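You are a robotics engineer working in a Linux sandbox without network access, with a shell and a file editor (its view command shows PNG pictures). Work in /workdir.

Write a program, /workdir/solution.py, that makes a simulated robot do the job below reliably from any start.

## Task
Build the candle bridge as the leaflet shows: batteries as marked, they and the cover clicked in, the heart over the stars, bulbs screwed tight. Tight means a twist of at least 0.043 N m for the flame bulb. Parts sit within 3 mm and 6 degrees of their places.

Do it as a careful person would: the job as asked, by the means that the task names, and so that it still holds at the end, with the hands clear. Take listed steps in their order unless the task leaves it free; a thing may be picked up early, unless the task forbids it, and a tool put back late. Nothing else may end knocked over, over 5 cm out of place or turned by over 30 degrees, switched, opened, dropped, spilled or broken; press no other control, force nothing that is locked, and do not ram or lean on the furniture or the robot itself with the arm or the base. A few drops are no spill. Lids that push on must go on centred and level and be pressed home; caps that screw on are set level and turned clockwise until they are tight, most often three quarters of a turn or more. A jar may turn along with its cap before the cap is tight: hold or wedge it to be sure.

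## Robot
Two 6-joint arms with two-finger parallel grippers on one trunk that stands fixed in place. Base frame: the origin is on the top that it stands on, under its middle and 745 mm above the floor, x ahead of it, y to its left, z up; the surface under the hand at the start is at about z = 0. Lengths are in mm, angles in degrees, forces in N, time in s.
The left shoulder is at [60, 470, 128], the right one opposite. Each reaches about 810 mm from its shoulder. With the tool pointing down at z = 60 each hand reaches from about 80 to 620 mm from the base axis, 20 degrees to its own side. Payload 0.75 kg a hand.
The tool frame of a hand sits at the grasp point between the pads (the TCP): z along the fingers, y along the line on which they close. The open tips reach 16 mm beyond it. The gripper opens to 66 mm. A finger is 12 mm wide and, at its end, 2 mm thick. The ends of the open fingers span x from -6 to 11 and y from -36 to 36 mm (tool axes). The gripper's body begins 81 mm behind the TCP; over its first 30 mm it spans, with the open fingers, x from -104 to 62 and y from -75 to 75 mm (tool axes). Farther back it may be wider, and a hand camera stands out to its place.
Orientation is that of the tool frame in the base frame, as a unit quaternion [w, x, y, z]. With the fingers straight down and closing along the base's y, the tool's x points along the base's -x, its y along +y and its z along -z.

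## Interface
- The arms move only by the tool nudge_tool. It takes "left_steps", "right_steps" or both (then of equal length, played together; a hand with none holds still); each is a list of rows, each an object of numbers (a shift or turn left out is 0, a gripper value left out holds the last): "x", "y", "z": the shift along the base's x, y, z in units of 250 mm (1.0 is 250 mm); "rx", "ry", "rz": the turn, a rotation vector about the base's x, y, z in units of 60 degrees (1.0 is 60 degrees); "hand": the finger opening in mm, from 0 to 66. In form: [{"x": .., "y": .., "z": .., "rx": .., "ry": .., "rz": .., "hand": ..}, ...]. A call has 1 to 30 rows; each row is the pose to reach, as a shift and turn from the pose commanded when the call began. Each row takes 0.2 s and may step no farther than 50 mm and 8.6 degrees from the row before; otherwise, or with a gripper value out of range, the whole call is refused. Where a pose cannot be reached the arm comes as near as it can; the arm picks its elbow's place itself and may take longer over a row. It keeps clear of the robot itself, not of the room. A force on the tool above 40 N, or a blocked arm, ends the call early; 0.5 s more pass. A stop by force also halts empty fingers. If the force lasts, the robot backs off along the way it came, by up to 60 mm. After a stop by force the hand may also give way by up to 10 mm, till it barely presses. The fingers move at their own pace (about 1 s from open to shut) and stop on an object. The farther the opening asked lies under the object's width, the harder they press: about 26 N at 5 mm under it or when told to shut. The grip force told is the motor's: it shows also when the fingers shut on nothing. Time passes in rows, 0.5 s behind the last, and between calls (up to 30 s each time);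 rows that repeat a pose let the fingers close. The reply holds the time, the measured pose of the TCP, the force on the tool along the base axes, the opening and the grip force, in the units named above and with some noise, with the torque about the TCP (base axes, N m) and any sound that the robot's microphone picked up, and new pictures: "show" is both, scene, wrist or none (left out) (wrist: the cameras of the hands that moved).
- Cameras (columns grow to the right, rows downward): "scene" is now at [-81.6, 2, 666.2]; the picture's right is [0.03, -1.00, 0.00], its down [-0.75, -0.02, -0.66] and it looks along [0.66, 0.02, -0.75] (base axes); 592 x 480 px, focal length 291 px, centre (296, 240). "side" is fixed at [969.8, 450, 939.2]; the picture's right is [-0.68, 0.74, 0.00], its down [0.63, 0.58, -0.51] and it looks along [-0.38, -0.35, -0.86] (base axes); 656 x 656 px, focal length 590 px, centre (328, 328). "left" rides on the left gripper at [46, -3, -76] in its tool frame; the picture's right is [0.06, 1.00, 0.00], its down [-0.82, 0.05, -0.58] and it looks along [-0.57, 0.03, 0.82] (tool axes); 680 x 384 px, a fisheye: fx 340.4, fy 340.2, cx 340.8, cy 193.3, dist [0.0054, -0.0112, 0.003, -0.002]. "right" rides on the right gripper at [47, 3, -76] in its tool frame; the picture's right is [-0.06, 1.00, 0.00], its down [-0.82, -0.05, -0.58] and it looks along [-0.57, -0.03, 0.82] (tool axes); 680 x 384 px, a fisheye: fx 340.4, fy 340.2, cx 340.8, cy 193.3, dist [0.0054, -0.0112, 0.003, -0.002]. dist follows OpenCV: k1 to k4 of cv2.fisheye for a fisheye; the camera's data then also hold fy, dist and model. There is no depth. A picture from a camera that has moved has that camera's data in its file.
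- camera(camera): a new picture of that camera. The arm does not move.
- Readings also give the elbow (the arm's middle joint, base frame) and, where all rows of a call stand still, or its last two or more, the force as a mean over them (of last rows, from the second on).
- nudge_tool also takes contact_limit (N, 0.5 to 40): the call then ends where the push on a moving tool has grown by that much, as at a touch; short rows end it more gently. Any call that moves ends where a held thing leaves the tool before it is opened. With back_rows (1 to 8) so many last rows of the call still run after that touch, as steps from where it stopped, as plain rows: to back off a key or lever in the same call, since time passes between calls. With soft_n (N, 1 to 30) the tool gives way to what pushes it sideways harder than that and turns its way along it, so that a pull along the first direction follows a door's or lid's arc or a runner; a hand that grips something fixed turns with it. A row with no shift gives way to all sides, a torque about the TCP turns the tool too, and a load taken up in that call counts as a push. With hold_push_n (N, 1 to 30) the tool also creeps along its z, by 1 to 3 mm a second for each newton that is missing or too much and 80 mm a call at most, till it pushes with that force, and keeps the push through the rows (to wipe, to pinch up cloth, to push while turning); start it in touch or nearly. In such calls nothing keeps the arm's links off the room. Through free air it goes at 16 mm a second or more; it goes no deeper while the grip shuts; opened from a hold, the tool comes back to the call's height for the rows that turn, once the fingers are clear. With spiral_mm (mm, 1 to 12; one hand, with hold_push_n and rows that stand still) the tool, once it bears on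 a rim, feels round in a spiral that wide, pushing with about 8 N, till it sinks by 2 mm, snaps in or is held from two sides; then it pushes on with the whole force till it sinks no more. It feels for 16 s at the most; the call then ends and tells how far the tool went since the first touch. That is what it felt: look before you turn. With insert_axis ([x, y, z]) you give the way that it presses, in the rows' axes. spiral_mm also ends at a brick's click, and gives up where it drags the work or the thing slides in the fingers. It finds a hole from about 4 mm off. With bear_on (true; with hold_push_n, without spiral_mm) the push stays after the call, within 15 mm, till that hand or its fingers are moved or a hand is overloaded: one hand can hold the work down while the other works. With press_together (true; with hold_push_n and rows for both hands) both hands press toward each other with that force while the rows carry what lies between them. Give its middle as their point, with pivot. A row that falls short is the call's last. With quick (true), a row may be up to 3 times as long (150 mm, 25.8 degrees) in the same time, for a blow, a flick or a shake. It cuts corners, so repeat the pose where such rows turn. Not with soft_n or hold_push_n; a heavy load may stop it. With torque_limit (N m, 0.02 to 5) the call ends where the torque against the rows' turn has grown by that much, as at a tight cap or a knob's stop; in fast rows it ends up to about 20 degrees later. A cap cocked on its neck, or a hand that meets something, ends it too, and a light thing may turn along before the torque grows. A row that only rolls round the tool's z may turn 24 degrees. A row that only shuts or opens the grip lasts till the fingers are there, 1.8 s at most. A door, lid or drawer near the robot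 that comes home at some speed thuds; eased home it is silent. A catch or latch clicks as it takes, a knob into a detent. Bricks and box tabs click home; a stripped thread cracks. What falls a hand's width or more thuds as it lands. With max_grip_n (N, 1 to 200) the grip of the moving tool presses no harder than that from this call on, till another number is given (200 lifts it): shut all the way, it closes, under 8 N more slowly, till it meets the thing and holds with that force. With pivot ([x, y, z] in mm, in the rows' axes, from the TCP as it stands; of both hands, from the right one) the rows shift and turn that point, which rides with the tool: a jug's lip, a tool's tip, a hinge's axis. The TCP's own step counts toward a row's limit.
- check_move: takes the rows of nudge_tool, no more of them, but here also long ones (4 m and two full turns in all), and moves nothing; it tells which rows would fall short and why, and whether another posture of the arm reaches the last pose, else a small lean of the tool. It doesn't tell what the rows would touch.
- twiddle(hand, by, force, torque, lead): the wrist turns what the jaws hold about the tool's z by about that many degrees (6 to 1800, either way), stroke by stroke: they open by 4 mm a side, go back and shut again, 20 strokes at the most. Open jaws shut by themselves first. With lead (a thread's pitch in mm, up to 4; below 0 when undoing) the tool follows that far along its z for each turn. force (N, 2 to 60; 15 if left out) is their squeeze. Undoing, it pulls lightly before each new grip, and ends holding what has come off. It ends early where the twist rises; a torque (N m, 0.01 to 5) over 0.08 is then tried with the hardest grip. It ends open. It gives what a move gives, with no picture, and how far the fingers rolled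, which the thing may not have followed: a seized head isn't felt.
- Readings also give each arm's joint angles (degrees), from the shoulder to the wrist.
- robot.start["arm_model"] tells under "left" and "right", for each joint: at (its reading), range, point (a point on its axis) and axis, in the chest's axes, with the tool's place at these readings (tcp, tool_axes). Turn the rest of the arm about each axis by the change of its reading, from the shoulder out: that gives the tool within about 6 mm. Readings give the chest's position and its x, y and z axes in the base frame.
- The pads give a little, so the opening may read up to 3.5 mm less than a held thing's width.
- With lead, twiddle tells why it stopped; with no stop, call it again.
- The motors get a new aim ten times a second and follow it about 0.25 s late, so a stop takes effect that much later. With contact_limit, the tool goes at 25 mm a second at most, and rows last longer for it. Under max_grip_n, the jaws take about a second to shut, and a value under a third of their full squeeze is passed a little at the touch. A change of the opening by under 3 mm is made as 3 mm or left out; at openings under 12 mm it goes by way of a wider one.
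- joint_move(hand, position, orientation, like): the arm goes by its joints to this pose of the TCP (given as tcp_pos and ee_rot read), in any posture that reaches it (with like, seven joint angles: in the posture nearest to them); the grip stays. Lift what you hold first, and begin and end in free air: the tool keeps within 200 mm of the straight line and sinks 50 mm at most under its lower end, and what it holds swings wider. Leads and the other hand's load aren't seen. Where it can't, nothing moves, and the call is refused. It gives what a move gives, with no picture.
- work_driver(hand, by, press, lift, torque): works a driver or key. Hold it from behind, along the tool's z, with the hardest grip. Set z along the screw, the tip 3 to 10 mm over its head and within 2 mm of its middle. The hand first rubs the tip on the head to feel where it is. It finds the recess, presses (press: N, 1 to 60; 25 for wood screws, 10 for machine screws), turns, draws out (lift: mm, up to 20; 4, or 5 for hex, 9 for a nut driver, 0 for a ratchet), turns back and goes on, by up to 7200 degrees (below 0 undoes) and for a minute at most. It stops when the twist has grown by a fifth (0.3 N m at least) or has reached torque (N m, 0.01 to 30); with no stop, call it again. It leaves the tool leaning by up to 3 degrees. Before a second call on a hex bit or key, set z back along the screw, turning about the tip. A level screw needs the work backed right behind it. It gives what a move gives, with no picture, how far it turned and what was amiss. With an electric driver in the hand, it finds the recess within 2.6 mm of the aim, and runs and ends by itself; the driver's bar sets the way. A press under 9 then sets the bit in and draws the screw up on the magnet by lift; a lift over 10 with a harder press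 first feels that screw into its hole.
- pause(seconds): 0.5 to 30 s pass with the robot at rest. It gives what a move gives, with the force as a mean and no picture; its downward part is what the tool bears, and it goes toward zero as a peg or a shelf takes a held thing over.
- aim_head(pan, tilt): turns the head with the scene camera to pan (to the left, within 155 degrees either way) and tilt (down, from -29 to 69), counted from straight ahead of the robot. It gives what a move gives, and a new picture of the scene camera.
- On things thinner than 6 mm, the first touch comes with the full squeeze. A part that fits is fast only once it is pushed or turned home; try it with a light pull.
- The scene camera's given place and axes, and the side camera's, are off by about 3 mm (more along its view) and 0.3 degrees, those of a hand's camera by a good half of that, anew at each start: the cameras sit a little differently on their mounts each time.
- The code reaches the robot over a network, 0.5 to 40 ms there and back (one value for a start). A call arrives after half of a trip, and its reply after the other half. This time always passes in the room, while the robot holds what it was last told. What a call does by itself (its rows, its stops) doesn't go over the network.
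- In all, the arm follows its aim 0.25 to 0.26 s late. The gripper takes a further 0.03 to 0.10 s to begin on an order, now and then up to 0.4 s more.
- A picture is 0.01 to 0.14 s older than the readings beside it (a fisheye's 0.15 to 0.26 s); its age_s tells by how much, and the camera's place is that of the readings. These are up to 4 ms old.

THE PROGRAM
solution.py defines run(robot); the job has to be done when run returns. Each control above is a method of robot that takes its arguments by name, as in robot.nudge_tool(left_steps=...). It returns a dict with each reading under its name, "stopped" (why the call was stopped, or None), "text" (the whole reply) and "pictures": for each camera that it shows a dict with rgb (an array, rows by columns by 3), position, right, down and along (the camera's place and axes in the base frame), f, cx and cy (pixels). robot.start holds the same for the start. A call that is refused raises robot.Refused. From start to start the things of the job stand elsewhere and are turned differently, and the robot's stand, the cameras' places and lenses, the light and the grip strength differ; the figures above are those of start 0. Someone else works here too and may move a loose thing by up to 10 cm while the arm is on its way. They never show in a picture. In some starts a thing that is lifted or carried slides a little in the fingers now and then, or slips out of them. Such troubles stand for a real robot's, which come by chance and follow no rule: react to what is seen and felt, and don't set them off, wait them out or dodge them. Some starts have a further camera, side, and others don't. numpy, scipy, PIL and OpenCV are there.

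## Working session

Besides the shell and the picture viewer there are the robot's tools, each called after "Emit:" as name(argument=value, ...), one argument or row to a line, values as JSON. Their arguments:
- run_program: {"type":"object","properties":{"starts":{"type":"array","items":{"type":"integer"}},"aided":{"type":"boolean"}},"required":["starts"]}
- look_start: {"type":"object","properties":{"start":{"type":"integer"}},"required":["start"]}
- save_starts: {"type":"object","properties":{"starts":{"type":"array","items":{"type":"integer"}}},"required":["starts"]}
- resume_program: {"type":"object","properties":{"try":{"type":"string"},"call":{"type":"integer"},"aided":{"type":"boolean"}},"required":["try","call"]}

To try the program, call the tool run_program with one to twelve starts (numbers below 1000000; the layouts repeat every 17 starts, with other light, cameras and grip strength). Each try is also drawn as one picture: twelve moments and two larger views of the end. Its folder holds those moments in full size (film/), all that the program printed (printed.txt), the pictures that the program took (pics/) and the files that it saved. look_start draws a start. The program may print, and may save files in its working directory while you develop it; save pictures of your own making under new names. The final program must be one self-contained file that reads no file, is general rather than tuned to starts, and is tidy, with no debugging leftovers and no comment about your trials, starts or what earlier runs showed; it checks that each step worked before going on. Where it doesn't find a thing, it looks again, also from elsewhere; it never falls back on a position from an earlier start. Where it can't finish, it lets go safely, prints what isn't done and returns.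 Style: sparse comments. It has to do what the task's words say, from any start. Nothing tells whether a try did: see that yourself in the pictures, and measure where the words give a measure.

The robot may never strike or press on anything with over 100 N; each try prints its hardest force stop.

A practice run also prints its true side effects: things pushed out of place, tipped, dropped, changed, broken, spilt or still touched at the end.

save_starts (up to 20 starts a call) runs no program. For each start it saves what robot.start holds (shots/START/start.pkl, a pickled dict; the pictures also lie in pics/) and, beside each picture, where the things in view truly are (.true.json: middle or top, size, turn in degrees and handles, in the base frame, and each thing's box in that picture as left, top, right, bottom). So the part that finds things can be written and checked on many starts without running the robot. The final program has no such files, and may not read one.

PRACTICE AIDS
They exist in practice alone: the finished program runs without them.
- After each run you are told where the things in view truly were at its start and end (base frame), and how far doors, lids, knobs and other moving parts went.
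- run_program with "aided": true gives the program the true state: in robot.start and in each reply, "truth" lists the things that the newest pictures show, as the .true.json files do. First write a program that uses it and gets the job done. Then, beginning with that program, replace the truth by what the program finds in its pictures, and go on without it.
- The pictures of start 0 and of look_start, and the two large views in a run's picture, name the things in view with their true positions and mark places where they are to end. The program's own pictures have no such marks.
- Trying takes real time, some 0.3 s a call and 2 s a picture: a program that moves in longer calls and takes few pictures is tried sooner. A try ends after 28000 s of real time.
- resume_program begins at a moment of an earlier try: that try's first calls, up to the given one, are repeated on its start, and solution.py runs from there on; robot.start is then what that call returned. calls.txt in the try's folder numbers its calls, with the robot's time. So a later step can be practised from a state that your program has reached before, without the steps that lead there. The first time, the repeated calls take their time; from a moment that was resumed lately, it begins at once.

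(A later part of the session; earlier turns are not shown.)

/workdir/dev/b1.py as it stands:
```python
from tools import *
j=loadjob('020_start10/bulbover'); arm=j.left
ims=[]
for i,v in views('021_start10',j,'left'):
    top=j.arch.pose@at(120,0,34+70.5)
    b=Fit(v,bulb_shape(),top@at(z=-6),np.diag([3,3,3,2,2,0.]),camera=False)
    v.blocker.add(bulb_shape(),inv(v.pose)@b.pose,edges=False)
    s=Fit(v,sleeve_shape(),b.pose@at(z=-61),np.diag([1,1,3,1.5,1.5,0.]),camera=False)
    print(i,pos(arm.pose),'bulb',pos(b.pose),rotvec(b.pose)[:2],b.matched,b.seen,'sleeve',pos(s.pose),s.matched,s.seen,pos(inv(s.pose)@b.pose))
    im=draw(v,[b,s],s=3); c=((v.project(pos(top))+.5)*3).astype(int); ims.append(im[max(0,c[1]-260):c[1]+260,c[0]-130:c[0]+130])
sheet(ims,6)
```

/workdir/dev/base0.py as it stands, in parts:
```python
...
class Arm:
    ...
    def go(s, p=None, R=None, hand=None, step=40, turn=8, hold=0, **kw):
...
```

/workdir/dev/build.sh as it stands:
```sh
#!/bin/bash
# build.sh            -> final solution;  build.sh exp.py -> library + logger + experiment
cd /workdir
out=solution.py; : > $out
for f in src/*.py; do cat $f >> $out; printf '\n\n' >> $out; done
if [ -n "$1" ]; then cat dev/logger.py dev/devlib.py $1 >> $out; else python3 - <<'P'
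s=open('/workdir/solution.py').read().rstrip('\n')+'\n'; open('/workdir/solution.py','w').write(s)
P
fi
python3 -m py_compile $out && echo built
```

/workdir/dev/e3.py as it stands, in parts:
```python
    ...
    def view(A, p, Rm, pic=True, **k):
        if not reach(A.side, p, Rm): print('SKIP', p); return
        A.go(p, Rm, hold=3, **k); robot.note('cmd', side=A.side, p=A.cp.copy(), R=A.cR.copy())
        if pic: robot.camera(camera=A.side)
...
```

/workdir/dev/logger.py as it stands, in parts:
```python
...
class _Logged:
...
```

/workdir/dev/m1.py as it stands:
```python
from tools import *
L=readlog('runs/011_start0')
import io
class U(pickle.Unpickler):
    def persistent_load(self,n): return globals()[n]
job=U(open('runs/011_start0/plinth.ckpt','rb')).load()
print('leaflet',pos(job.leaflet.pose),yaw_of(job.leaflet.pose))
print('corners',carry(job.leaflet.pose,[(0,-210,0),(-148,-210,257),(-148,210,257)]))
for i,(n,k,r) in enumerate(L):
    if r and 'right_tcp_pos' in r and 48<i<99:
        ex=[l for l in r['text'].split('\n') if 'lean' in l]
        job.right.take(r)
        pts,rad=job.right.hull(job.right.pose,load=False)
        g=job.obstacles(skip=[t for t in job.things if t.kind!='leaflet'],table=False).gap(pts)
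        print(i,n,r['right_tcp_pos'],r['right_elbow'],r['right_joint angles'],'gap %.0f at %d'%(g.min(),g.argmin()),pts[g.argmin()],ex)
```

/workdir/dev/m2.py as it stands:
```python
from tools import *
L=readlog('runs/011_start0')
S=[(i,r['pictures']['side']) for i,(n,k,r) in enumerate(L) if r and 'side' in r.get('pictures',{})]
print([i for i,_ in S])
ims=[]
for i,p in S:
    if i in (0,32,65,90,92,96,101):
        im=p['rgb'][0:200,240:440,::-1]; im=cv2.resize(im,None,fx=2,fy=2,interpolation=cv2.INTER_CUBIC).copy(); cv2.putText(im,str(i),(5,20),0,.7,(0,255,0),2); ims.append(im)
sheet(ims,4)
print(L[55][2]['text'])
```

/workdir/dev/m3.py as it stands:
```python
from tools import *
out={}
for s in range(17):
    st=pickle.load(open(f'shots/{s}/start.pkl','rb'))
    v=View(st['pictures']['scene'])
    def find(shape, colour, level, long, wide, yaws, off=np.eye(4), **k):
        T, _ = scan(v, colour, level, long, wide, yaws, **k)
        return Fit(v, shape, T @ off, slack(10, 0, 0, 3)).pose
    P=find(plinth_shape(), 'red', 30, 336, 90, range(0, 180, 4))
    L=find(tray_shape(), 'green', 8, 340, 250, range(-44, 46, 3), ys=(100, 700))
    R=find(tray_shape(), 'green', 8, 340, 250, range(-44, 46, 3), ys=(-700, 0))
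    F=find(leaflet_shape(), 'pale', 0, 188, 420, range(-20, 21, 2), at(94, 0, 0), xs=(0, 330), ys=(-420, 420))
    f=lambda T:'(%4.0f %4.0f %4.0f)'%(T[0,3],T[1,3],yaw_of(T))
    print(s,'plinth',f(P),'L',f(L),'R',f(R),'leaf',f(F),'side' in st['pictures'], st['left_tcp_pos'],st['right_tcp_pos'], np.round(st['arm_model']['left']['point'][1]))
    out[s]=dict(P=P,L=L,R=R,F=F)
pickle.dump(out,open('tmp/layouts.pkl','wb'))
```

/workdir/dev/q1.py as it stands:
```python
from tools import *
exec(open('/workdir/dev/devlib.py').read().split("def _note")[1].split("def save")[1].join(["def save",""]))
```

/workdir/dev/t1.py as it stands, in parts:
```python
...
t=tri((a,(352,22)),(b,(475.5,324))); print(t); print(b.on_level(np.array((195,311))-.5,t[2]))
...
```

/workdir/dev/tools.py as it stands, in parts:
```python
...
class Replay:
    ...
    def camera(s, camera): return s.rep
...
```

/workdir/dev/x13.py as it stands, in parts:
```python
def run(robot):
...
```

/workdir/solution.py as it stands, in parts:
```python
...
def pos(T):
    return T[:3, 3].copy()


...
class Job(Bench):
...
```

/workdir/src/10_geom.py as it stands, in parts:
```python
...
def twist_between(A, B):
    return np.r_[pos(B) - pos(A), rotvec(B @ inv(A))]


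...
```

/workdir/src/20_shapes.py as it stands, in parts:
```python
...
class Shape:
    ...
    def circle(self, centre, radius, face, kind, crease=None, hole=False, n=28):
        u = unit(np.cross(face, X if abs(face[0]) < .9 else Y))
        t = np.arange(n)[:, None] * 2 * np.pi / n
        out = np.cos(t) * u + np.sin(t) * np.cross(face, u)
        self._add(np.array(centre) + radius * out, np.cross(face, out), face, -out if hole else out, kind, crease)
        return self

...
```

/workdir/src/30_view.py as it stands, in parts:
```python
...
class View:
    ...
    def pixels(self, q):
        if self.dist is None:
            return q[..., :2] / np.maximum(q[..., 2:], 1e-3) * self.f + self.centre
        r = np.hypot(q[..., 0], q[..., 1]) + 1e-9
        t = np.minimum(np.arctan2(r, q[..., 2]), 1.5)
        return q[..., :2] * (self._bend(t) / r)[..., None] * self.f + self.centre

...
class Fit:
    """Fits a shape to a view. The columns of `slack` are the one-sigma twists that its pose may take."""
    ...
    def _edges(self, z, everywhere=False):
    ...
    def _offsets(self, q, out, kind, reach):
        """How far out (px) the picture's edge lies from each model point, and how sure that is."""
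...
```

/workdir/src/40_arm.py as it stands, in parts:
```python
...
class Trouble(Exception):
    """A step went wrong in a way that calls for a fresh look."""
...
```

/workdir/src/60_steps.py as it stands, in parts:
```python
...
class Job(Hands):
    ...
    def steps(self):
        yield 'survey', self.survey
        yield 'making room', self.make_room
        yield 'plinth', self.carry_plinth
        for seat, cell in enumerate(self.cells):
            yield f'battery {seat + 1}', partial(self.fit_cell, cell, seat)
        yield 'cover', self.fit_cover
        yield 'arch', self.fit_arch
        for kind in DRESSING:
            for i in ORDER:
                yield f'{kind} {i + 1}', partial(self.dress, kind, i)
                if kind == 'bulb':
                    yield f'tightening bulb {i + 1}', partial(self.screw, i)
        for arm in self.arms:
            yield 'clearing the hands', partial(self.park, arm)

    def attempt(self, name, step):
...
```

```bash
cd /workdir && cat dev/devlib.py dev/logger.py dev/tools.py dev/n.sh dev/m4.py dev/m5.py dev/mont.py dev/lg.py
```

```text
import pickle, time
np.set_printoptions(precision=1, suppress=True, linewidth=200)
_LOG = open('notes.txt', 'w')
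def say(*a):
    print(*a, file=_LOG); _LOG.flush()
def state(arm, tag=''):
    r = arm.reply; T = arm.pose
    say(tag, arm.side, 'at', pos(T), 'F', np.array(r.get(arm.side + '_mean force', r[arm.side + '_wrist_force'])), 'tq', r[arm.side + '_torque'], 'open', arm.opening, r[arm.side + '_gripper_force'], r['stopped'])
def truth(robot, name=None):
    r = robot.camera(camera='side' if 'side' in robot.start['pictures'] else 'scene')
    return [(t['name'], t['centre'], t['yaw'], t['tilt']) for t in r.get('truth', []) if name is None or name in t['name']]
_nfit = [0]
_fit_init = Fit.__init__
def _logged_fit(self, view, shape, pose, slack, camera=True, search=True):
    _fit_init(self, view, shape, pose, slack, camera, search)
    _nfit[0] += 1
    im = (255 * (view.rgb[:, :, ::-1] / 255.) ** .75).astype(np.uint8); im = cv2.resize(im, None, fx=2, fy=2, interpolation=cv2.INTER_CUBIC)
    q, out, kind, _ = self._edges(self.z)
    if len(q) >= 4:
        off, sure = self._offsets(q, out, kind, 2.5)
        for u, ok in zip(view.pixels(q), (sure > .3) & (abs(off) < 1.2)):
            cv2.circle(im, tuple(int(v) for v in np.round(((u + .5) * 2 - .5) * 8)), 8, (0, 255, 0) if ok else (0, 0, 255), -1, cv2.LINE_AA, 3)
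    import sys
    who = sys._getframe(1).f_code.co_name + '<' + sys._getframe(2).f_code.co_name
    text = '%d %s %d/%d' % (_nfit[0], who, self.matched, self.seen)
    cv2.putText(im, text, (5, im.shape[0] - 10), 0, .8, (255, 255, 255), 2)
    cv2.imwrite('fit%03d.jpg' % _nfit[0], im, [1, 85])
    say('   fit', text, 'sc %.2f' % self.scatter, 'moved', twist_between(pose, self.pose), 'cam', twist_between(view.pose, self.camera))
Fit.__init__ = _logged_fit

def _note(self, tag, arm=None):
    if arm: state(arm, tag)
    else: say(tag)
    if _AIDED[0]: say('      truth', ' '.join('%s%s y%.0f t%.0f;' % (t[0].split()[-1], np.array(t[1]).astype(int), t[2], t[3]) for t in truth(self.robot) if t[0] in _WATCH and t[1][0] < _NEAR[0]))
Job.note = _note
_NEAR = [420]; _AIDED = [False]; _WATCH = set()
def save(job, name):
    r = job.robot; job.robot = job.left.robot = job.right.robot = None
    _dump(job, name)
    job.robot = job.left.robot = job.right.robot = r
    say('CHECKPOINT', name, 'calls', r.n, 't', max(job.left.reply['t'], job.right.reply['t']))
class _P(pickle.Pickler):
    def persistent_id(self, o):
        return o.__name__ if isinstance(o, type) and o.__name__ in ('Job', 'Arm', 'Thing', 'Shape') else None
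    def reducer_override(self, o):
        if type(o).__name__ in ('Job', 'Arm', 'Thing', 'Shape'): return (__import__('copyreg')._reconstructor, (type(o), object, None), o.__dict__)
        return NotImplemented
class _U(pickle.Unpickler):
    def persistent_load(self, n): return globals()[n]
def _dump(job, name):
    with open(name + '.ckpt', 'wb') as f: _P(f).dump(job)
def load(robot, path):
    job = _U(open('/workdir/runs/' + path + '.ckpt', 'rb')).load(); job.robot = job.left.robot = job.right.robot = robot
    return job
def begin(robot):
    _AIDED[0] = 'truth' in robot.start
    return _Logged(robot)

import pickle as _pk, time as _tm
class _Logged:
    def __init__(s, robot):
        s._r = robot; s.start = robot.start; s.Refused = robot.Refused; s._f = open('log.pkl', 'wb'); s.n = 0
        _pk.dump(('start', {}, robot.start), s._f)
    def note(s, tag, **k):
        _pk.dump(('note:' + tag, k, None), s._f); s._f.flush()
    def __getattr__(s, name):
        fn = getattr(s._r, name)
        def call(**k):
            rep = fn(**k); s.n += 1
            _pk.dump((name, k, rep), s._f); s._f.flush()
            return rep
        return call
import sys,glob,pickle,json,time
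sys.path.insert(0,'/workdir/dev')
from lg import readlog
for _f in sorted(glob.glob('/workdir/src/*.py')): exec(compile(open(_f).read(),_f,'exec'))
np.set_printoptions(precision=2,suppress=True,linewidth=220)
COL=[(0,0,255),(255,255,255),(255,0,255),(255,128,0),(0,255,255),(0,255,0),(255,255,0),(200,255,200),(128,128,255)]
def draw(view,items,s=1,gamma=.75,text=None,block=False):
    im=(255*(view.rgb[:,:,::-1]/255.)**gamma).astype(np.uint8)
    if block:
        g=np.stack(np.meshgrid(np.arange(im.shape[1]*1.),np.arange(im.shape[0]*1.)),-1)[::2,::2]
        m=view.clear(view.rays(g.reshape(-1,2))@view.pose[:3,:3]*200).reshape(g.shape[:2]).astype(np.uint8)
        cs,_=cv2.findContours(m,cv2.RETR_LIST,cv2.CHAIN_APPROX_NONE); cv2.drawContours(im,[c*2 for c in cs],-1,(0,255,0),1)
    if s!=1: im=cv2.resize(im,None,fx=s,fy=s,interpolation=cv2.INTER_CUBIC)
    for it in items:
        if isinstance(it,Fit): shape,T=it.shape,inv(it.camera)@it.pose
        else: shape,T=it[0],inv(view.pose)@it[1]
        p,o,k=shape.edges(pos(inv(T))); q=carry(T,p); ok=view.clear(q)
        for u,kk in zip(view.pixels(q[ok]),k[ok]): cv2.circle(im,tuple(int(v) for v in np.round(((u+.5)*s-.5)*8)),8,(0,255,0) if isinstance(it,Fit) else COL[kk],-1,cv2.LINE_AA,3)
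    if text: cv2.putText(im,text,(3,14),0,.5,(0,0,0),3); cv2.putText(im,text,(3,14),0,.5,(255,255,255),1)
    return im
def sheet(ims,cols,name='/workdir/tmp/a.png'):
    H=max(i.shape[0] for i in ims);W=max(i.shape[1] for i in ims)
    ims=[cv2.copyMakeBorder(i,0,H-i.shape[0],0,W-i.shape[1],0) for i in ims]
    while len(ims)%cols: ims.append(ims[0]*0)
    cv2.imwrite(name,np.vstack([np.hstack(ims[i:i+cols]) for i in range(0,len(ims),cols)]))
def rect_im(view,T,xr,yr,s=4,gamma=.7):
    x,y=np.meshgrid(np.arange(xr[0],xr[1],1/s),np.arange(yr[1],yr[0],-1/s))
    uv=view.project(carry(T,np.stack([x,y,0*x],-1))).astype(np.float32)
    im=np.clip(cv2.remap(view.rgb[:,:,::-1].copy(),uv[...,0],uv[...,1],cv2.INTER_CUBIC),0,255); im=(255*(im/255.)**gamma).astype(np.uint8)
    st=5 if s>=6 else 10
    for v in range(int(np.ceil(xr[0]/st)*st),int(xr[1]),st):
        a=int((v-xr[0])*s); cv2.line(im,(a,0),(a,6),(0,255,0))
        if v%(2*st)==0: cv2.putText(im,str(v),(a-8,18),0,.35,(0,255,0))
    for v in range(int(np.ceil(yr[0]/st)*st),int(yr[1]),st):
        a=int((yr[1]-v)*s); cv2.line(im,(0,a),(6,a),(0,255,0)); cv2.putText(im,str(v),(8,a+3),0,.35,(0,255,0))
    return im

from scipy.spatial import cKDTree
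def refine(make,theta,obs,sigma=3.,iters=6,reach0=5,verbose=True):
    """obs: list of (view, pose, slack, camera, extra); make(theta, extra)->Shape"""
    theta=np.array(theta,float); t0=theta.copy(); sigma=np.broadcast_to(sigma,theta.shape); fits=[None]*len(obs)
    for it in range(iters):
        H=np.diag(1/sigma**2); g=-(theta-t0)/sigma**2; reach=max(2.5,reach0-it); tot=[0,0]
        for i,(v,pose,sl,cam,extra) in enumerate(obs):
            sh=make(theta,extra)
            if fits[i] is None: fits[i]=Fit(v,sh,pose,sl,cam)
            f=fits[i]; f.shape=sh; f._refine(reach); f._refine(reach); f.camera,f.pose=f._poses(f.z)
            q,out,kind,moves=f._edges(f.z)
            if len(q)<8: continue
            off,sure=f._offsets(q,out,kind,reach); mm=v.mm_per_px(q); tot[0]+=f.matched; tot[1]+=f.seen
            Jz=np.einsum('ni,nik->nk',out,moves)/mm[:,None]; T=inv(f.camera)@f.pose; Jt=[]
            for j in range(len(theta)):
                t=theta.copy(); t[j]+=.01; p=carry(T,make(t,extra).edges(pos(inv(T)))[0]); d,k=cKDTree(p).query(q)
                Jt.append(np.where(d<.05,((p[k]-q)*out).sum(1),0)/.01/mm)
            Jt=np.array(Jt).T; sp=reach/4; w=sure/(1+(off/sp)**2)**2/(1.5*sp)**2
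            A=Jz.T@(w[:,None]*Jz)+np.eye(Jz.shape[1]); B=Jz.T@(w[:,None]*Jt); gz=Jz.T@(w*off)-f.z
            H+=Jt.T@(w[:,None]*Jt)-B.T@np.linalg.solve(A,B); g+=Jt.T@(w*off)-B.T@np.linalg.solve(A,gz)
        theta+=np.linalg.solve(H,g)*1.3
        if verbose: print(it,theta,tot)
    print('sd',np.sqrt(np.diag(np.linalg.inv(H))))
    return theta,fits

class _U(pickle.Unpickler):
    def persistent_load(self, n): return globals()[n]
def loadjob(path):
    return _U(open('/workdir/runs/' + path + '.ckpt', 'rb')).load()
class Replay:
    """feeds logged pictures to an arm's look()"""
    def __init__(s): s.rep=None
    def camera(s, camera): return s.rep
def views(run, job, side):
    arm=getattr(job,side); arm.robot=Replay()
    for i,(n,k,r) in enumerate(readlog('/workdir/runs/'+run)):
        if r and side+'_tcp_pos' in r: arm.take(r)
        if n=='camera' and k['camera']==side:
            arm.robot.rep=r; yield i,arm.look()
def resid(f,s=2,gamma=.6,gain=6):
    v=f.view; im=draw(v,[],s=s,gamma=gamma); q,out,kind,_=f._edges(f.z); off,sure=f._offsets(q,out,kind,2.5)
    u=v.pixels(q); n=unit(v.pixels(q+.2*out)-u)
    for a,b,o,su in zip(u,n,off,sure):
        p=((a+.5)*s-.5); c=(0,255,0) if su>.3 and abs(o)<1.2 else (255,0,0) if su<=.3 else (0,0,255)
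        cv2.line(im,tuple(int(x) for x in p*8),tuple(int(x) for x in (p+b*o*s*gain*(su>.3))*8),c,1,cv2.LINE_AA,3); cv2.circle(im,tuple(int(x) for x in p*8),10,c,-1,cv2.LINE_AA,3)
    return im
#!/bin/bash
sed -n "/${2:-.}/,\$p" /workdir/runs/$1/notes.txt | sed -E 's/\[ +/[/g; s/ +/ /g; s/ None//' | cut -c1-${3:-200} | awk '/^ ?truth/{sub(/^ ?truth/," T");printf "%s\n",$0;next}{printf "\n%s",$0}' | grep -v '^$'
from tools import *
import sys
run,cam=sys.argv[1],sys.argv[2]; idx=[int(a) for a in sys.argv[3:]]
L=readlog('runs/'+run)
S=[(i,r['pictures'][cam]) for i,(n,k,r) in enumerate(L) if r and cam in r.get('pictures',{})]
print([i for i,_ in S])
ims=[]
for i,p in S:
    if i in idx:
        im=(255*(p['rgb'][:,:,::-1]/255.)**.7).astype(np.uint8).copy(); cv2.putText(im,str(i),(5,20),0,.7,(0,255,0),2); ims.append(im)
if ims: sheet(ims,2)
from tools import *
import sys
run,side,a,b=sys.argv[1],sys.argv[2],int(sys.argv[3]),int(sys.argv[4])
L=readlog('runs/'+run)
for i,(n,k,r) in enumerate(L):
    if r and side+'_tcp_pos' in r and a<=i<=b:
        st=k.get(side+'_steps'); 
        print(i,n[:5],len(st) if st else '',np.array([st[-1].get(c,0)*m for c,m in zip(('x','y','z','rx','ry','rz'),(250,250,250,60,60,60))]).round(1) if st else '',r[side+'_tcp_pos'],r[side+'_joint angles'],r.get(side+'_mean force',r[side+'_wrist_force']),r[side+'_opening'],r['stopped'])
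import sys,cv2,numpy as np
# usage: mont.py out cols scale files...
out,cols,sc=sys.argv[1],int(sys.argv[2]),float(sys.argv[3])
ims=[]
for f in sys.argv[4:]:
    crop=None
    if ':' in f: f,c=f.split(':'); crop=[int(v) for v in c.split(',')]
    im=cv2.imread(f)
    if crop: im=im[crop[1]:crop[3],crop[0]:crop[2]]
    im=cv2.resize(im,None,fx=sc,fy=sc,interpolation=cv2.INTER_CUBIC if sc>1 else cv2.INTER_AREA)
    cv2.putText(im,f.split('/')[-1][:-4],(3,12),0,0.45,(0,255,0),1)
    ims.append(im)
H=max(i.shape[0] for i in ims);W=max(i.shape[1] for i in ims)
ims=[cv2.copyMakeBorder(i,0,H-i.shape[0],0,W-i.shape[1],0) for i in ims]
while len(ims)%cols: ims.append(ims[0]*0)
cv2.imwrite(out,np.vstack([np.hstack(ims[i:i+cols]) for i in range(0,len(ims),cols)]))
import pickle
def readlog(d):
    out=[]
    with open(d+'/log.pkl','rb') as f:
        while True:
            try: out.append(pickle.load(f))
            except Exception: return out
```

View /workdir/start0/pics/000_scene.png

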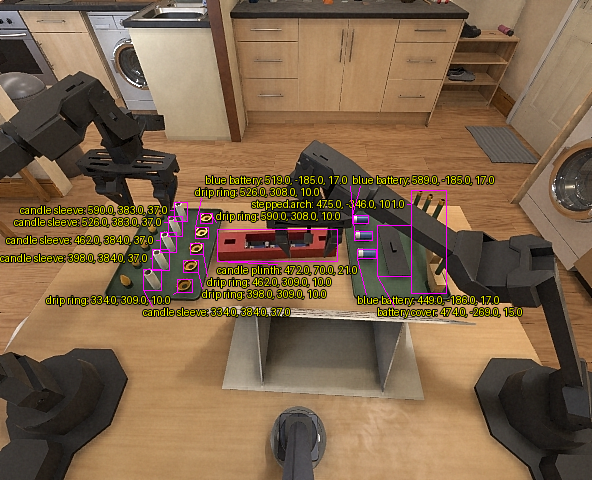

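View /workdir/start0/pics/000_side.png

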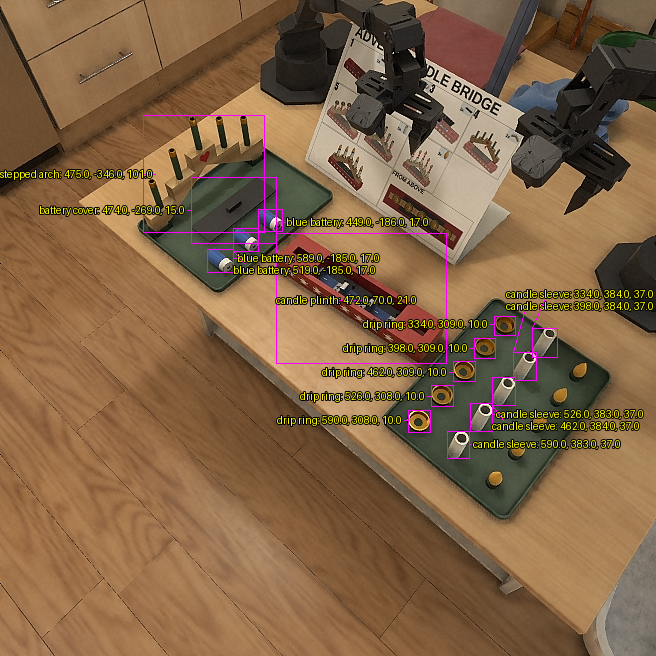

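```bash
cd /workdir && mkdir -p old/dev_ctx5 && mv dev/x*.py dev/k?.py dev/f?.py dev/e?.py dev/g?.py dev/p?.py dev/r?.py dev/s?.py dev/c?.py dev/b1.py dev/q1.py dev/t1.py dev/m1.py dev/m2.py dev/m3.py dev/base0.py old/dev_ctx5/ && cp dev/devlib.py old/dev_ctx5/ 
cat > dev/devlib.py <<'E'
import pickle, time, sys as _sys, copyreg as _copyreg, traceback as _tb
np.set_printoptions(precision=1, suppress=True, linewidth=200)
_LOG = open('notes.txt', 'w')
_R = [None]; _BASE = [0]; _AIDED = [False]; _JOB = [None]; _VERB = [True]
def say(*a):
    print(*a, file=_LOG); _LOG.flush()
def ncall(): return _BASE[0] + _R[0].n
def _who(k=2, n=3):
    out = []
    f = _sys._getframe(k)
    while f and len(out) < n:
        name = f.f_code.co_name
        if not name.startswith('_') and name not in ('run', 'attempt', '<lambda>', '<genexpr>', '<listcomp>', 'wrapped'): out.append(name)
        f = f.f_back
    return '<'.join(out)
def state(arm, tag=''):
    r = arm.reply; T = arm.pose
    say(ncall(), tag, arm.side[0], pos(T), 'F', np.array(r.get(arm.side + '_mean force', r[arm.side + '_wrist_force'])), 'tq %.2f' % arm.twist, 'open', arm.opening,
        ('held ' + str(pos(arm.held.pose))) if arm.held else '', arm.stopped or '', r.get('heard') or '')
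def truth(robot, name=None):
    r = robot.camera(camera='side' if 'side' in robot.start['pictures'] else 'scene')
    return [(t['name'], t['centre'], t['yaw'], t['tilt']) for t in r.get('truth', []) if name is None or name in t['name']]
_nfit = [0]
_fit_init = Fit.__init__
def _logged_fit(self, view, shape, pose, slack, camera=True, search=True):
    _fit_init(self, view, shape, pose, slack, camera, search)
    _nfit[0] += 1
    im = (255 * (view.rgb[:, :, ::-1] / 255.) ** .75).astype(np.uint8); im = cv2.resize(im, None, fx=2, fy=2, interpolation=cv2.INTER_CUBIC)
    q, out, kind, _ = self._edges(self.z)
    if len(q) >= 4:
        off, sure = self._offsets(q, out, kind, 2.5)
        for u, ok in zip(view.pixels(q), (sure > .3) & (abs(off) < 1.2)):
            cv2.circle(im, tuple(int(v) for v in np.round(((u + .5) * 2 - .5) * 8)), 8, (0, 255, 0) if ok else (0, 0, 255), -1, cv2.LINE_AA, 3)
    text = '%d %s %d/%d' % (_nfit[0], _who(2, 3), self.matched, self.seen)
    cv2.putText(im, text, (5, im.shape[0] - 10), 0, .8, (255, 255, 255), 2)
    cv2.imwrite('fit%03d.jpg' % _nfit[0], im, [1, 80])
    say(ncall(), '   fit', text, 'sc %.2f' % self.scatter, 'moved', twist_between(pose, self.pose), *(('cam', twist_between(view.pose, self.camera)) if self.k else ()))
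Fit.__init__ = _logged_fit

def _wrap(cls, name, after):
    f = getattr(cls, name)
    def wrapped(self, *a, **k):
        r = f(self, *a, **k); after(self, r, *a, **k); return r
    setattr(cls, name, wrapped)
_wrap(Arm, 'follow', lambda s, r, poses: state(s, '%s miss %s' % (_who(3, 3), twist_between(poses[-1], s.pose)[:3])))
_wrap(Arm, 'settle', lambda s, r, T, *a, **k: state(s, 'settle %s %s' % (r, twist_between(T, s.pose))))
_wrap(Arm, 'bear', lambda s, r, T, force, *a, **k: state(s, 'bear %s' % force))
_wrap(Arm, 'fingers', lambda s, r, o, **k: state(s, 'fingers %s' % o))
_wrap(Arm, 'roll', lambda s, r, a, **k: say(ncall(), 'roll %.1f twist %.3f' % (a, s.twist), pos(s.pose), s.opening, s.stopped or ''))
_wrap(Bench, 'choose', lambda s, r, arm, *a, **k: say(ncall(), 'choose', _who(3, 2), r))
_take = Arm.take
def _logged_take(self, reply):
    _take(self, reply)
    if reply.get('heard') and _R[0]: say(ncall(), 'HEARD', reply['heard'])
    if reply.get('stopped') and _R[0]: say(ncall(), 'STOPPED', reply['stopped'], reply[self.side + '_wrist_force'])
Arm.take = _logged_take
_trouble_init = Trouble.__init__
def _logged_trouble(self, *a):
    _trouble_init(self, *a); say(ncall(), 'TROUBLE', _who(2, 4), *a)
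Trouble.__init__ = _logged_trouble

_OURS = ('Job', 'Arm', 'Thing', 'Shape', 'View')
class _P(pickle.Pickler):
    def persistent_id(self, o):
        return o.__name__ if isinstance(o, type) and o.__name__ in _OURS else None
    def reducer_override(self, o):
        if type(o).__name__ in _OURS:
            d = dict(o.__dict__)
            if 'robot' in d: d['robot'] = None
            if type(o).__name__ == 'View': d.update(rgb=np.zeros(o.rgb.shape, np.uint8), log=None, _slopes={})
            if type(o).__name__ == 'Arm': d['reply'] = {k: v for k, v in o.reply.items() if k != 'pictures'}
            return (_copyreg._reconstructor, (type(o), object, None), d)
        return NotImplemented
class _U(pickle.Unpickler):
    def persistent_load(self, n): return globals()[n]
def save(job, name):
    job._call = ncall()
    with open(name.replace(' ', '_') + '.ckpt', 'wb') as f: _P(f).dump(job)
    say('CHECKPOINT', name, 'call', ncall(), 't', max(job.left.reply['t'], job.right.reply['t']), 'cpu %.0f' % time.process_time())
def load(robot, path):
    job = _U(open('/workdir/runs/' + path.replace(' ', '_') + '.ckpt', 'rb')).load(); job.robot = job.left.robot = job.right.robot = robot
    _BASE[0] = job._call
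    return job
def begin(robot):
    _AIDED[0] = 'truth' in robot.start
    _R[0] = _Logged(robot)
    return _R[0]

_attempt = Job.attempt
def drive(robot, resume=None, until=None, skip=()):
    """resume = 'RUN/step done last'"""
    robot = begin(robot)
    job = load(robot, resume) if resume else Job(robot)
    _JOB[0] = job
    todo = resume is None
    try:
        for name, step in job.steps():
            if not todo:
                todo = name == resume.split('/')[1]
                continue
            if any(name.startswith(s) for s in skip): continue
            say('STEP', name)
            if not job.attempt(name, step):
                say('GAVE UP', name); print('GAVE UP', name)
                if hasattr(job, 'give_up'): job.give_up()
                return
            if not name.startswith('clearing'): save(job, name)
            if name == until: break
        say('DONE'); print('DONE', ncall())
    except Exception:
        say(_tb.format_exc()); print(_tb.format_exc()[-400:])
E
cat > dev/go.sh <<'E'
#!/bin/bash
# go.sh "kwargs for drive"  -> builds a dev solution
cd /workdir; echo "def run(robot): drive(robot, $1)" > tmp/exp.py; dev/build.sh tmp/exp.py
E
chmod +x dev/go.sh; dev/go.sh ""; ls runs | tail -3
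```

```text
built
021_start10
022_start10
023_start10
```

Emit:
run_program(
  starts=[10,3],
)

```text
start 10: the program ran to its end; ended at 685 s after 425 calls; force stops 0; side effects: bridge sleeve4 is still touched; picture: runs/024_start10/film.png
truly, at the start (base frame, mm): candle plinth middle [423.0, 65.0, 21.0], turned 83.0 degrees; stepped arch middle [474.0, -346.0, 101.0], turned -178.0 degrees; drip ring middle [614.0, 331.0, 10.0], turned 94.0 degrees; candle sleeve middle [609.0, 406.0, 37.0], turned 94.0 degrees; drip ring middle [551.0, 326.0, 10.0], turned 94.0 degrees; candle sleeve middle [545.0, 401.0, 37.0], turned 94.0 degrees; drip ring middle [487.0, 321.0, 10.0], turned 94.0 degrees; candle sleeve middle [481.0, 396.0, 37.0], turned 94.0 degrees; drip ring middle [423.0, 317.0, 10.0], turned 94.0 degrees; candle sleeve middle [417.0, 391.0, 37.0], turned 94.0 degrees; drip ring middle [359.0, 312.0, 10.0], turned 94.0 degrees; candle sleeve middle [354.0, 387.0, 37.0], turned 94.0 degrees; blue battery middle [585.0, -182.0, 17.0], turned 92.0 degrees; blue battery middle [515.0, -184.0, 17.0], turned 92.0 degrees; blue battery middle [445.0, -187.0, 17.0], turned 92.0 degrees; battery cover middle [471.0, -269.0, 15.0], turned -178.0 degrees
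truly, at the end (base frame, mm): candle plinth middle [310.0, 52.0, 21.0], turned 89.0 degrees; stepped arch middle [311.0, 52.0, 121.0], turned 89.0 degrees; drip ring middle [311.0, 51.0, 153.0], turned 17.0 degrees; candle sleeve middle [609.0, 406.0, 37.0], turned 94.0 degrees; drip ring middle [310.0, -8.0, 118.0], turned 19.0 degrees; candle sleeve middle [545.0, 401.0, 37.0], turned 94.0 degrees; drip ring middle [312.0, 112.0, 118.0], turned 26.0 degrees; candle sleeve middle [481.0, 396.0, 37.0], turned 94.0 degrees; drip ring middle [308.0, -68.0, 83.0], turned 17.0 degrees; candle sleeve middle [308.0, -67.0, 230.0], turned 16.0 degrees; drip ring middle [314.0, 172.0, 83.0], turned 26.0 degrees; candle sleeve middle [314.0, 172.0, 113.0], turned 26.0 degrees; blue battery middle [312.0, 113.0, 21.0], turned 89.0 degrees; blue battery middle [310.0, 52.0, 21.0], turned 89.0 degrees; blue battery middle [309.0, -9.0, 21.0], turned 89.0 degrees; battery cover middle [310.0, 52.0, 48.0], turned 89.0 degrees
sleeve 1: the plinth is not where it was
sleeve 1: the plinth is not where it was
sleeve 1: the plinth is not where it was
sleeve 1: the plinth is not where it was
GAVE UP sleeve 1

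start 3: the program ran to its end; ended at 712 s after 461 calls; force stops 3, the hardest at 40 N; side effects: bridge sleeve4 is still touched; picture: runs/024_start3/film.png
truly, at the start (base frame, mm): candle plinth middle [484.0, 70.0, 21.0], turned 92.0 degrees; stepped arch middle [477.0, -339.0, 101.0], turned -178.0 degrees; drip ring middle [613.0, 328.0, 10.0], turned 91.0 degrees; candle sleeve middle [611.0, 403.0, 37.0], turned 91.0 degrees; drip ring middle [549.0, 327.0, 10.0], turned 91.0 degrees; candle sleeve middle [547.0, 402.0, 37.0], turned 91.0 degrees; drip ring middle [485.0, 326.0, 10.0], turned 91.0 degrees; candle sleeve middle [483.0, 400.0, 37.0], turned 91.0 degrees; drip ring middle [421.0, 324.0, 10.0], turned 91.0 degrees; candle sleeve middle [419.0, 399.0, 37.0], turned 91.0 degrees; drip ring middle [357.0, 323.0, 10.0], turned 91.0 degrees; candle sleeve middle [355.0, 398.0, 37.0], turned 91.0 degrees; blue battery middle [587.0, -174.0, 17.0], turned 92.0 degrees; blue battery middle [517.0, -177.0, 17.0], turned 92.0 degrees; blue battery middle [447.0, -180.0, 17.0], turned 92.0 degrees; battery cover middle [474.0, -262.0, 15.0], turned -178.0 degrees
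truly, at the end (base frame, mm): candle plinth middle [319.0, 63.0, 21.0], turned 88.0 degrees; stepped arch middle [319.0, 63.0, 121.0], turned 88.0 degrees; drip ring middle [319.0, 63.0, 153.0], turned 13.0 degrees; candle sleeve middle [611.0, 403.0, 37.0], turned 91.0 degrees; drip ring middle [316.0, 3.0, 118.0], turned 25.0 degrees; candle sleeve middle [547.0, 402.0, 37.0], turned 91.0 degrees; drip ring middle [321.0, 123.0, 118.0], turned 22.0 degrees; candle sleeve middle [483.0, 400.0, 37.0], turned 91.0 degrees; drip ring middle [314.0, -57.0, 83.0], turned 15.0 degrees; candle sleeve middle [314.0, -54.0, 233.0], turned 14.0 degrees; drip ring middle [324.0, 183.0, 83.0], turned 22.0 degrees; candle sleeve middle [324.0, 184.0, 113.0], turned 20.0 degrees; blue battery middle [322.0, 124.0, 21.0], turned 88.0 degrees; blue battery middle [319.0, 63.0, 21.0], turned 87.0 degrees; blue battery middle [316.0, 2.0, 21.0], turned 88.0 degrees; battery cover middle [319.0, 63.0, 48.0], turned 88.0 degrees
plinth: the left arm was stopped on its way
plinth: the left arm was stopped on its way
plinth: the left arm was stopped on its way
sleeve 1: the plinth is not where it was
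sleeve 1: the plinth is not where it was
sleeve 1: the plinth is not where it was
sleeve 1: the plinth is not where it was
GAVE UP sleeve 1
```

```bash
cd /workdir && cat > dev/n.sh <<'E'
#!/bin/bash
# n.sh RUN [from-pattern] [to-pattern] [width]
sed -n "/${2:-.}/,/${3:-ZZZZ}/p" /workdir/runs/$1/notes.txt | sed -E 's/\[ +/[/g; s/ +/ /g; s/ \]/]/g' | cut -c1-${4:-190}
E
dev/n.sh 024_start10 "STEP survey" "STEP battery 2"
```

```text
STEP survey
3 glide<go<survey miss [-0. 0. 0.3] l [287.8 340.9 336.1] F [0. -0.3 -2.9] tq -0.04 open 65.9 
4 glide<go<survey miss [-1.3 -0.4 2.] l [308.7 507.2 302.] F [0.7 -0.2 4.9] tq 0.04 open 65.9 
5 fit 1 find_fingertips<survey<drive 90/98 sc 0.28 moved [0. 0. 0. 0. 0. 0.] cam [-1. -2. -2. -0. -0. 0.1]
6 glide<go<survey miss [0.6 -0.1 0.4] r [251. -79. 330.4] F [0.8 0.7 -5.9] tq -0.02 open 65.9 
7 glide<go<survey miss [-1. -0.8 2.6] r [309. -508.4 302.6] F [-6.5 1.4 -5.6] tq 0.00 open 65.9 
8 fit 2 find_fingertips<survey<drive 98/98 sc 0.17 moved [0. 0. 0. 0. 0. 0.] cam [-1.1 -0. -2. 0. -0. 0.]
9 fit 3 spot<survey<drive 347/426 sc 0.36 moved [2.4 -3.5 0. 0. 0. -1.]
9 fit 4 spot<survey<drive 163/170 sc 0.28 moved [-3.5 -2.4 0. 0. 0. 0.6]
9 fit 5 spot<survey<drive 131/170 sc 0.30 moved [0.6 4.5 0. 0. 0. 1.1]
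9 fit 6 spot<survey<drive 90/90 sc 0.21 moved [-3.9 -1.3 0. 0. 0. -1.1]
CHECKPOINT survey call 9 t 11.5 cpu 2
STEP making room
CHECKPOINT making room call 9 t 11.5 cpu 2
STEP plinth
9 choose overlook<locate (np.float64(-96.97856413058778), 0, 0)
10 travel<overlook<locate miss [-0.5 -0.4 0.2] l [423.6 65.6 129.2] F [-12.1 13.7 -3.5] tq 0.03 open 65.9 
11 fit 7 fit<sight<locate 236/236 sc 0.27 moved [-0.3 -0.2 -0. -0. -0. -0.2] cam [1.8 3.3 -0.8 0.6 0.2 0.7]
11 choose carry_plinth<drive 0
12 travel<grasp<carry_plinth miss [1.3 0.2 -0.5] l [458. 61.9 69.5] F [-13.7 14.2 -1.5] tq 0.04 open 65.9 
13 fit 8 fit<sight<need 188/194 sc 0.30 moved [-0.3 0.2 -0. -0. 0. -0.1] cam [0. 0.3 0.4 0.1 -0. 0.2]
14 fingers 26 l [458.4 62.1 70.] F [-13. 13.6 -1.6] tq 0.01 open 26.0 
16 settle True [-0.2 -0.5 2.5 0.1 0.1 -0.] l [456.1 61.3 72.5] F [-0.7 0.9 -5.3] tq 0.01 open 26.0 
17 glide<go<grasp miss [0.5 -0. 0.7] l [456.8 61.7 39.7] F [1.8 -2.1 4.3] tq 0.05 open 26.0 
18 settle True [0.3 0.1 -0.1 -0.1 -0.1 -0.] l [456.6 61.8 34.9] F [1.9 -2.3 3.7] tq -0.00 open 26.0 
19 fingers 0 l [456.4 62.3 33.4] F [3.6 -3.7 5.7] tq 0.01 open 9.7 
20 glide<go<carry_plinth miss [1.2 -0.5 1.7] l [457.6 61.8 51.] F [-1.1 1.5 -10.6] tq 0.01 open 9.7 held [425.1 67.9 17.6] 
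21 fit 9 inspect<carry_plinth<drive 72/86 sc 0.48 moved [0.3 -0.2 0.7 -1.1 -0.6 -0.1]
22 glide<go<carry_plinth miss [0.7 -0.3 -2.8] l [343.5 50.7 45.5] F [11.6 -17. -7.7] tq -0.03 open 9.7 held [310.4 53.9 13.2] 
23 fit 10 inspect<carry_plinth<drive 78/86 sc 0.46 moved [0. -0. -0. -0.2 -0.1 0.]
24 glide<carry_plinth<drive miss [1. -1. 3.1] l [343.9 49.9 35.3] F [0.9 -0.9 0.8] tq -0.00 open 9.7 held [310.9 52.7 2.9] 
26 fingers 26 l [344.5 49.7 35.7] F [2.5 -2.9 -4.] tq -0.02 open 25.8 
27 glide<go<carry_plinth miss [0.5 0.2 -1.] l [345.2 49.5 74.7] F [0.9 -1.1 -6.2] tq -0.01 open 25.8 
27 choose overlook<locate (-90, 0, 0)
28 travel<overlook<locate miss [0.2 0.3 -0.9] l [309.9 51.8 128.1] F [8.3 -13.6 0.3] tq -0.01 open 25.8 
29 fingers 66.0 l [309.4 52.4 128.3] F [-3.8 6.3 -2.7] tq -0.03 open 65.7 
30 fit 11 fit<sight<locate 236/236 sc 0.25 moved [1.7 -0.4 0. 0. 0. -0.] cam [-0.7 0.6 -0.8 -0. -0. 0.]
31 travel<park<carry_plinth miss [-1. -0.3 1.2] l [309. 507.3 301.2] F [7.8 1. 4.7] tq -0.01 open 65.7 
CHECKPOINT plinth call 31 t 52.6 cpu 5
STEP battery 1
31 choose overlook<locate (np.float64(92.13423296285188), 0, 0)
32 travel<overlook<locate miss [-0.1 0.4 2.5] r [442.7 -179.6 119.5] F [1.6 0.7 4.4] tq -0.01 open 65.9 
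33 fit 12 fit<sight<locate 67/67 sc 0.21 moved [-0.2 -1.5 0. 0. 0. 0.1] cam [-1.8 6.1 -2.7 1.1 0.1 0.1]
33 choose fit_cell<drive 0
34 travel<grasp<fit_cell miss [1. -0.7 1.7] r [443.5 -182.2 64.7] F [1.8 1.4 4.3] tq -0.04 open 65.9 
35 fit 13 fit<sight<need 68/68 sc 0.29 moved [0.2 0. -0. -0. -0. -0.] cam [-0.3 -0.3 0.4 0.1 0.1 0.1]
36 fingers 42 r [443.2 -183.1 63.4] F [-0.9 -0.5 3.] tq -0.04 open 42.0 
37 settle True [0.5 -0.5 -0.4 -0.1 0.1 0.1] r [443.2 -181.9 62.6] F [-6.9 -5.4 -0.3] tq 0.06 open 42.0 
38 glide<go<grasp miss [0.8 -0.1 1.8] r [443.5 -181.6 33.8] F [2.3 1.2 4.3] tq 0.03 open 42.0 
40 settle True [-0.1 0.2 0.3 -0.1 0.1 0.] r [442.6 -181.3 28.3] F [-4.9 -3.9 -3.1] tq -0.03 open 42.0 
41 fingers 0 r [443. -181.2 28.7] F [-4. -3. -0.9] tq -0.01 open 24.6 
42 glide<go<fit_cell miss [0. 0.2 -0.5] r [443. -181. 63.2] F [-0.1 0.6 -7.2] tq 0.02 open 24.6 held [443.1 -183.7 51.5] 
43 travel<fit_cell<drive miss [-0.4 0.3 0.8] r [309.9 -4.3 113.5] F [-8.6 -15.7 -4.5] tq 0.05 open 24.6 held [309.9 -7.1 101.8] 
44 fit 14 inspect<fit_cell<drive 38/44 sc 0.27 moved [-0. 0.5 -0.1 -0.4 0. -0.1]
44 fit 15 fit<sight<need 177/179 sc 0.36 moved [-1.7 0.1 -0. -0. -0. 0.] cam [1. -0.9 1.5 0.8 -0.6 -0.2]
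45 glide<go<fit_cell miss [0.2 0.2 0.6] r [308.8 -5. 69.4] F [2. 2.1 4.1] tq 0.01 open 24.6 held [308.7 -7.1 57.5] 
46 fit 16 inspect<fit_cell<drive 35/44 sc 0.35 moved [-0.1 0. -0.1 -0.2 -0. -0.3]
46 fit 17 fit<sight<need 142/147 sc 0.25 moved [-0.1 -0.6 0. 0. 0. -0.] cam [-0. 0.3 -0. -0. -0. 0.]
53 settle True [0.2 -0.3 0.1 0.1 0.1 -0.] r [308.8 -6.2 62.9] F [4.9 8.5 -0.5] tq -0.04 open 24.6 held [308.6 -8.2 51.1] 
54 glide<fit_cell<drive miss [0.4 -0.6 3.5] r [308.9 -6.5 42.4] F [-2.3 -5.1 6.7] tq -0.04 open 24.6 held [308.8 -8.6 30.5] 
55 bear 4 r [308.7 -6.7 41.] F [-5.2 -9.6 5.2] tq 0.03 open 24.6 held [308.6 -8.8 29.1] 
56 bear 8 r [308.2 -6.9 35.8] F [-2. -3.9 6.7] tq -0.00 open 24.6 held [308.1 -9.1 23.9] 
57 HEARD snap
57 bear 12 r [308.2 -6.8 34.] F [2.5 4.6 17.3] tq 0.01 open 24.6 held [308.1 -8.9 22.1] snap
59 fingers 29 r [308.1 -7.2 34.2] F [-3.4 -5.7 -1.1] tq -0.01 open 28.6 
60 glide<go<fit_cell miss [0.2 -0.3 -1.4] r [308.4 -7.7 77.9] F [0.4 0.8 -6.7] tq -0.02 open 28.6 
CHECKPOINT battery 1 call 60 t 95.5 cpu 7
STEP battery 2
```

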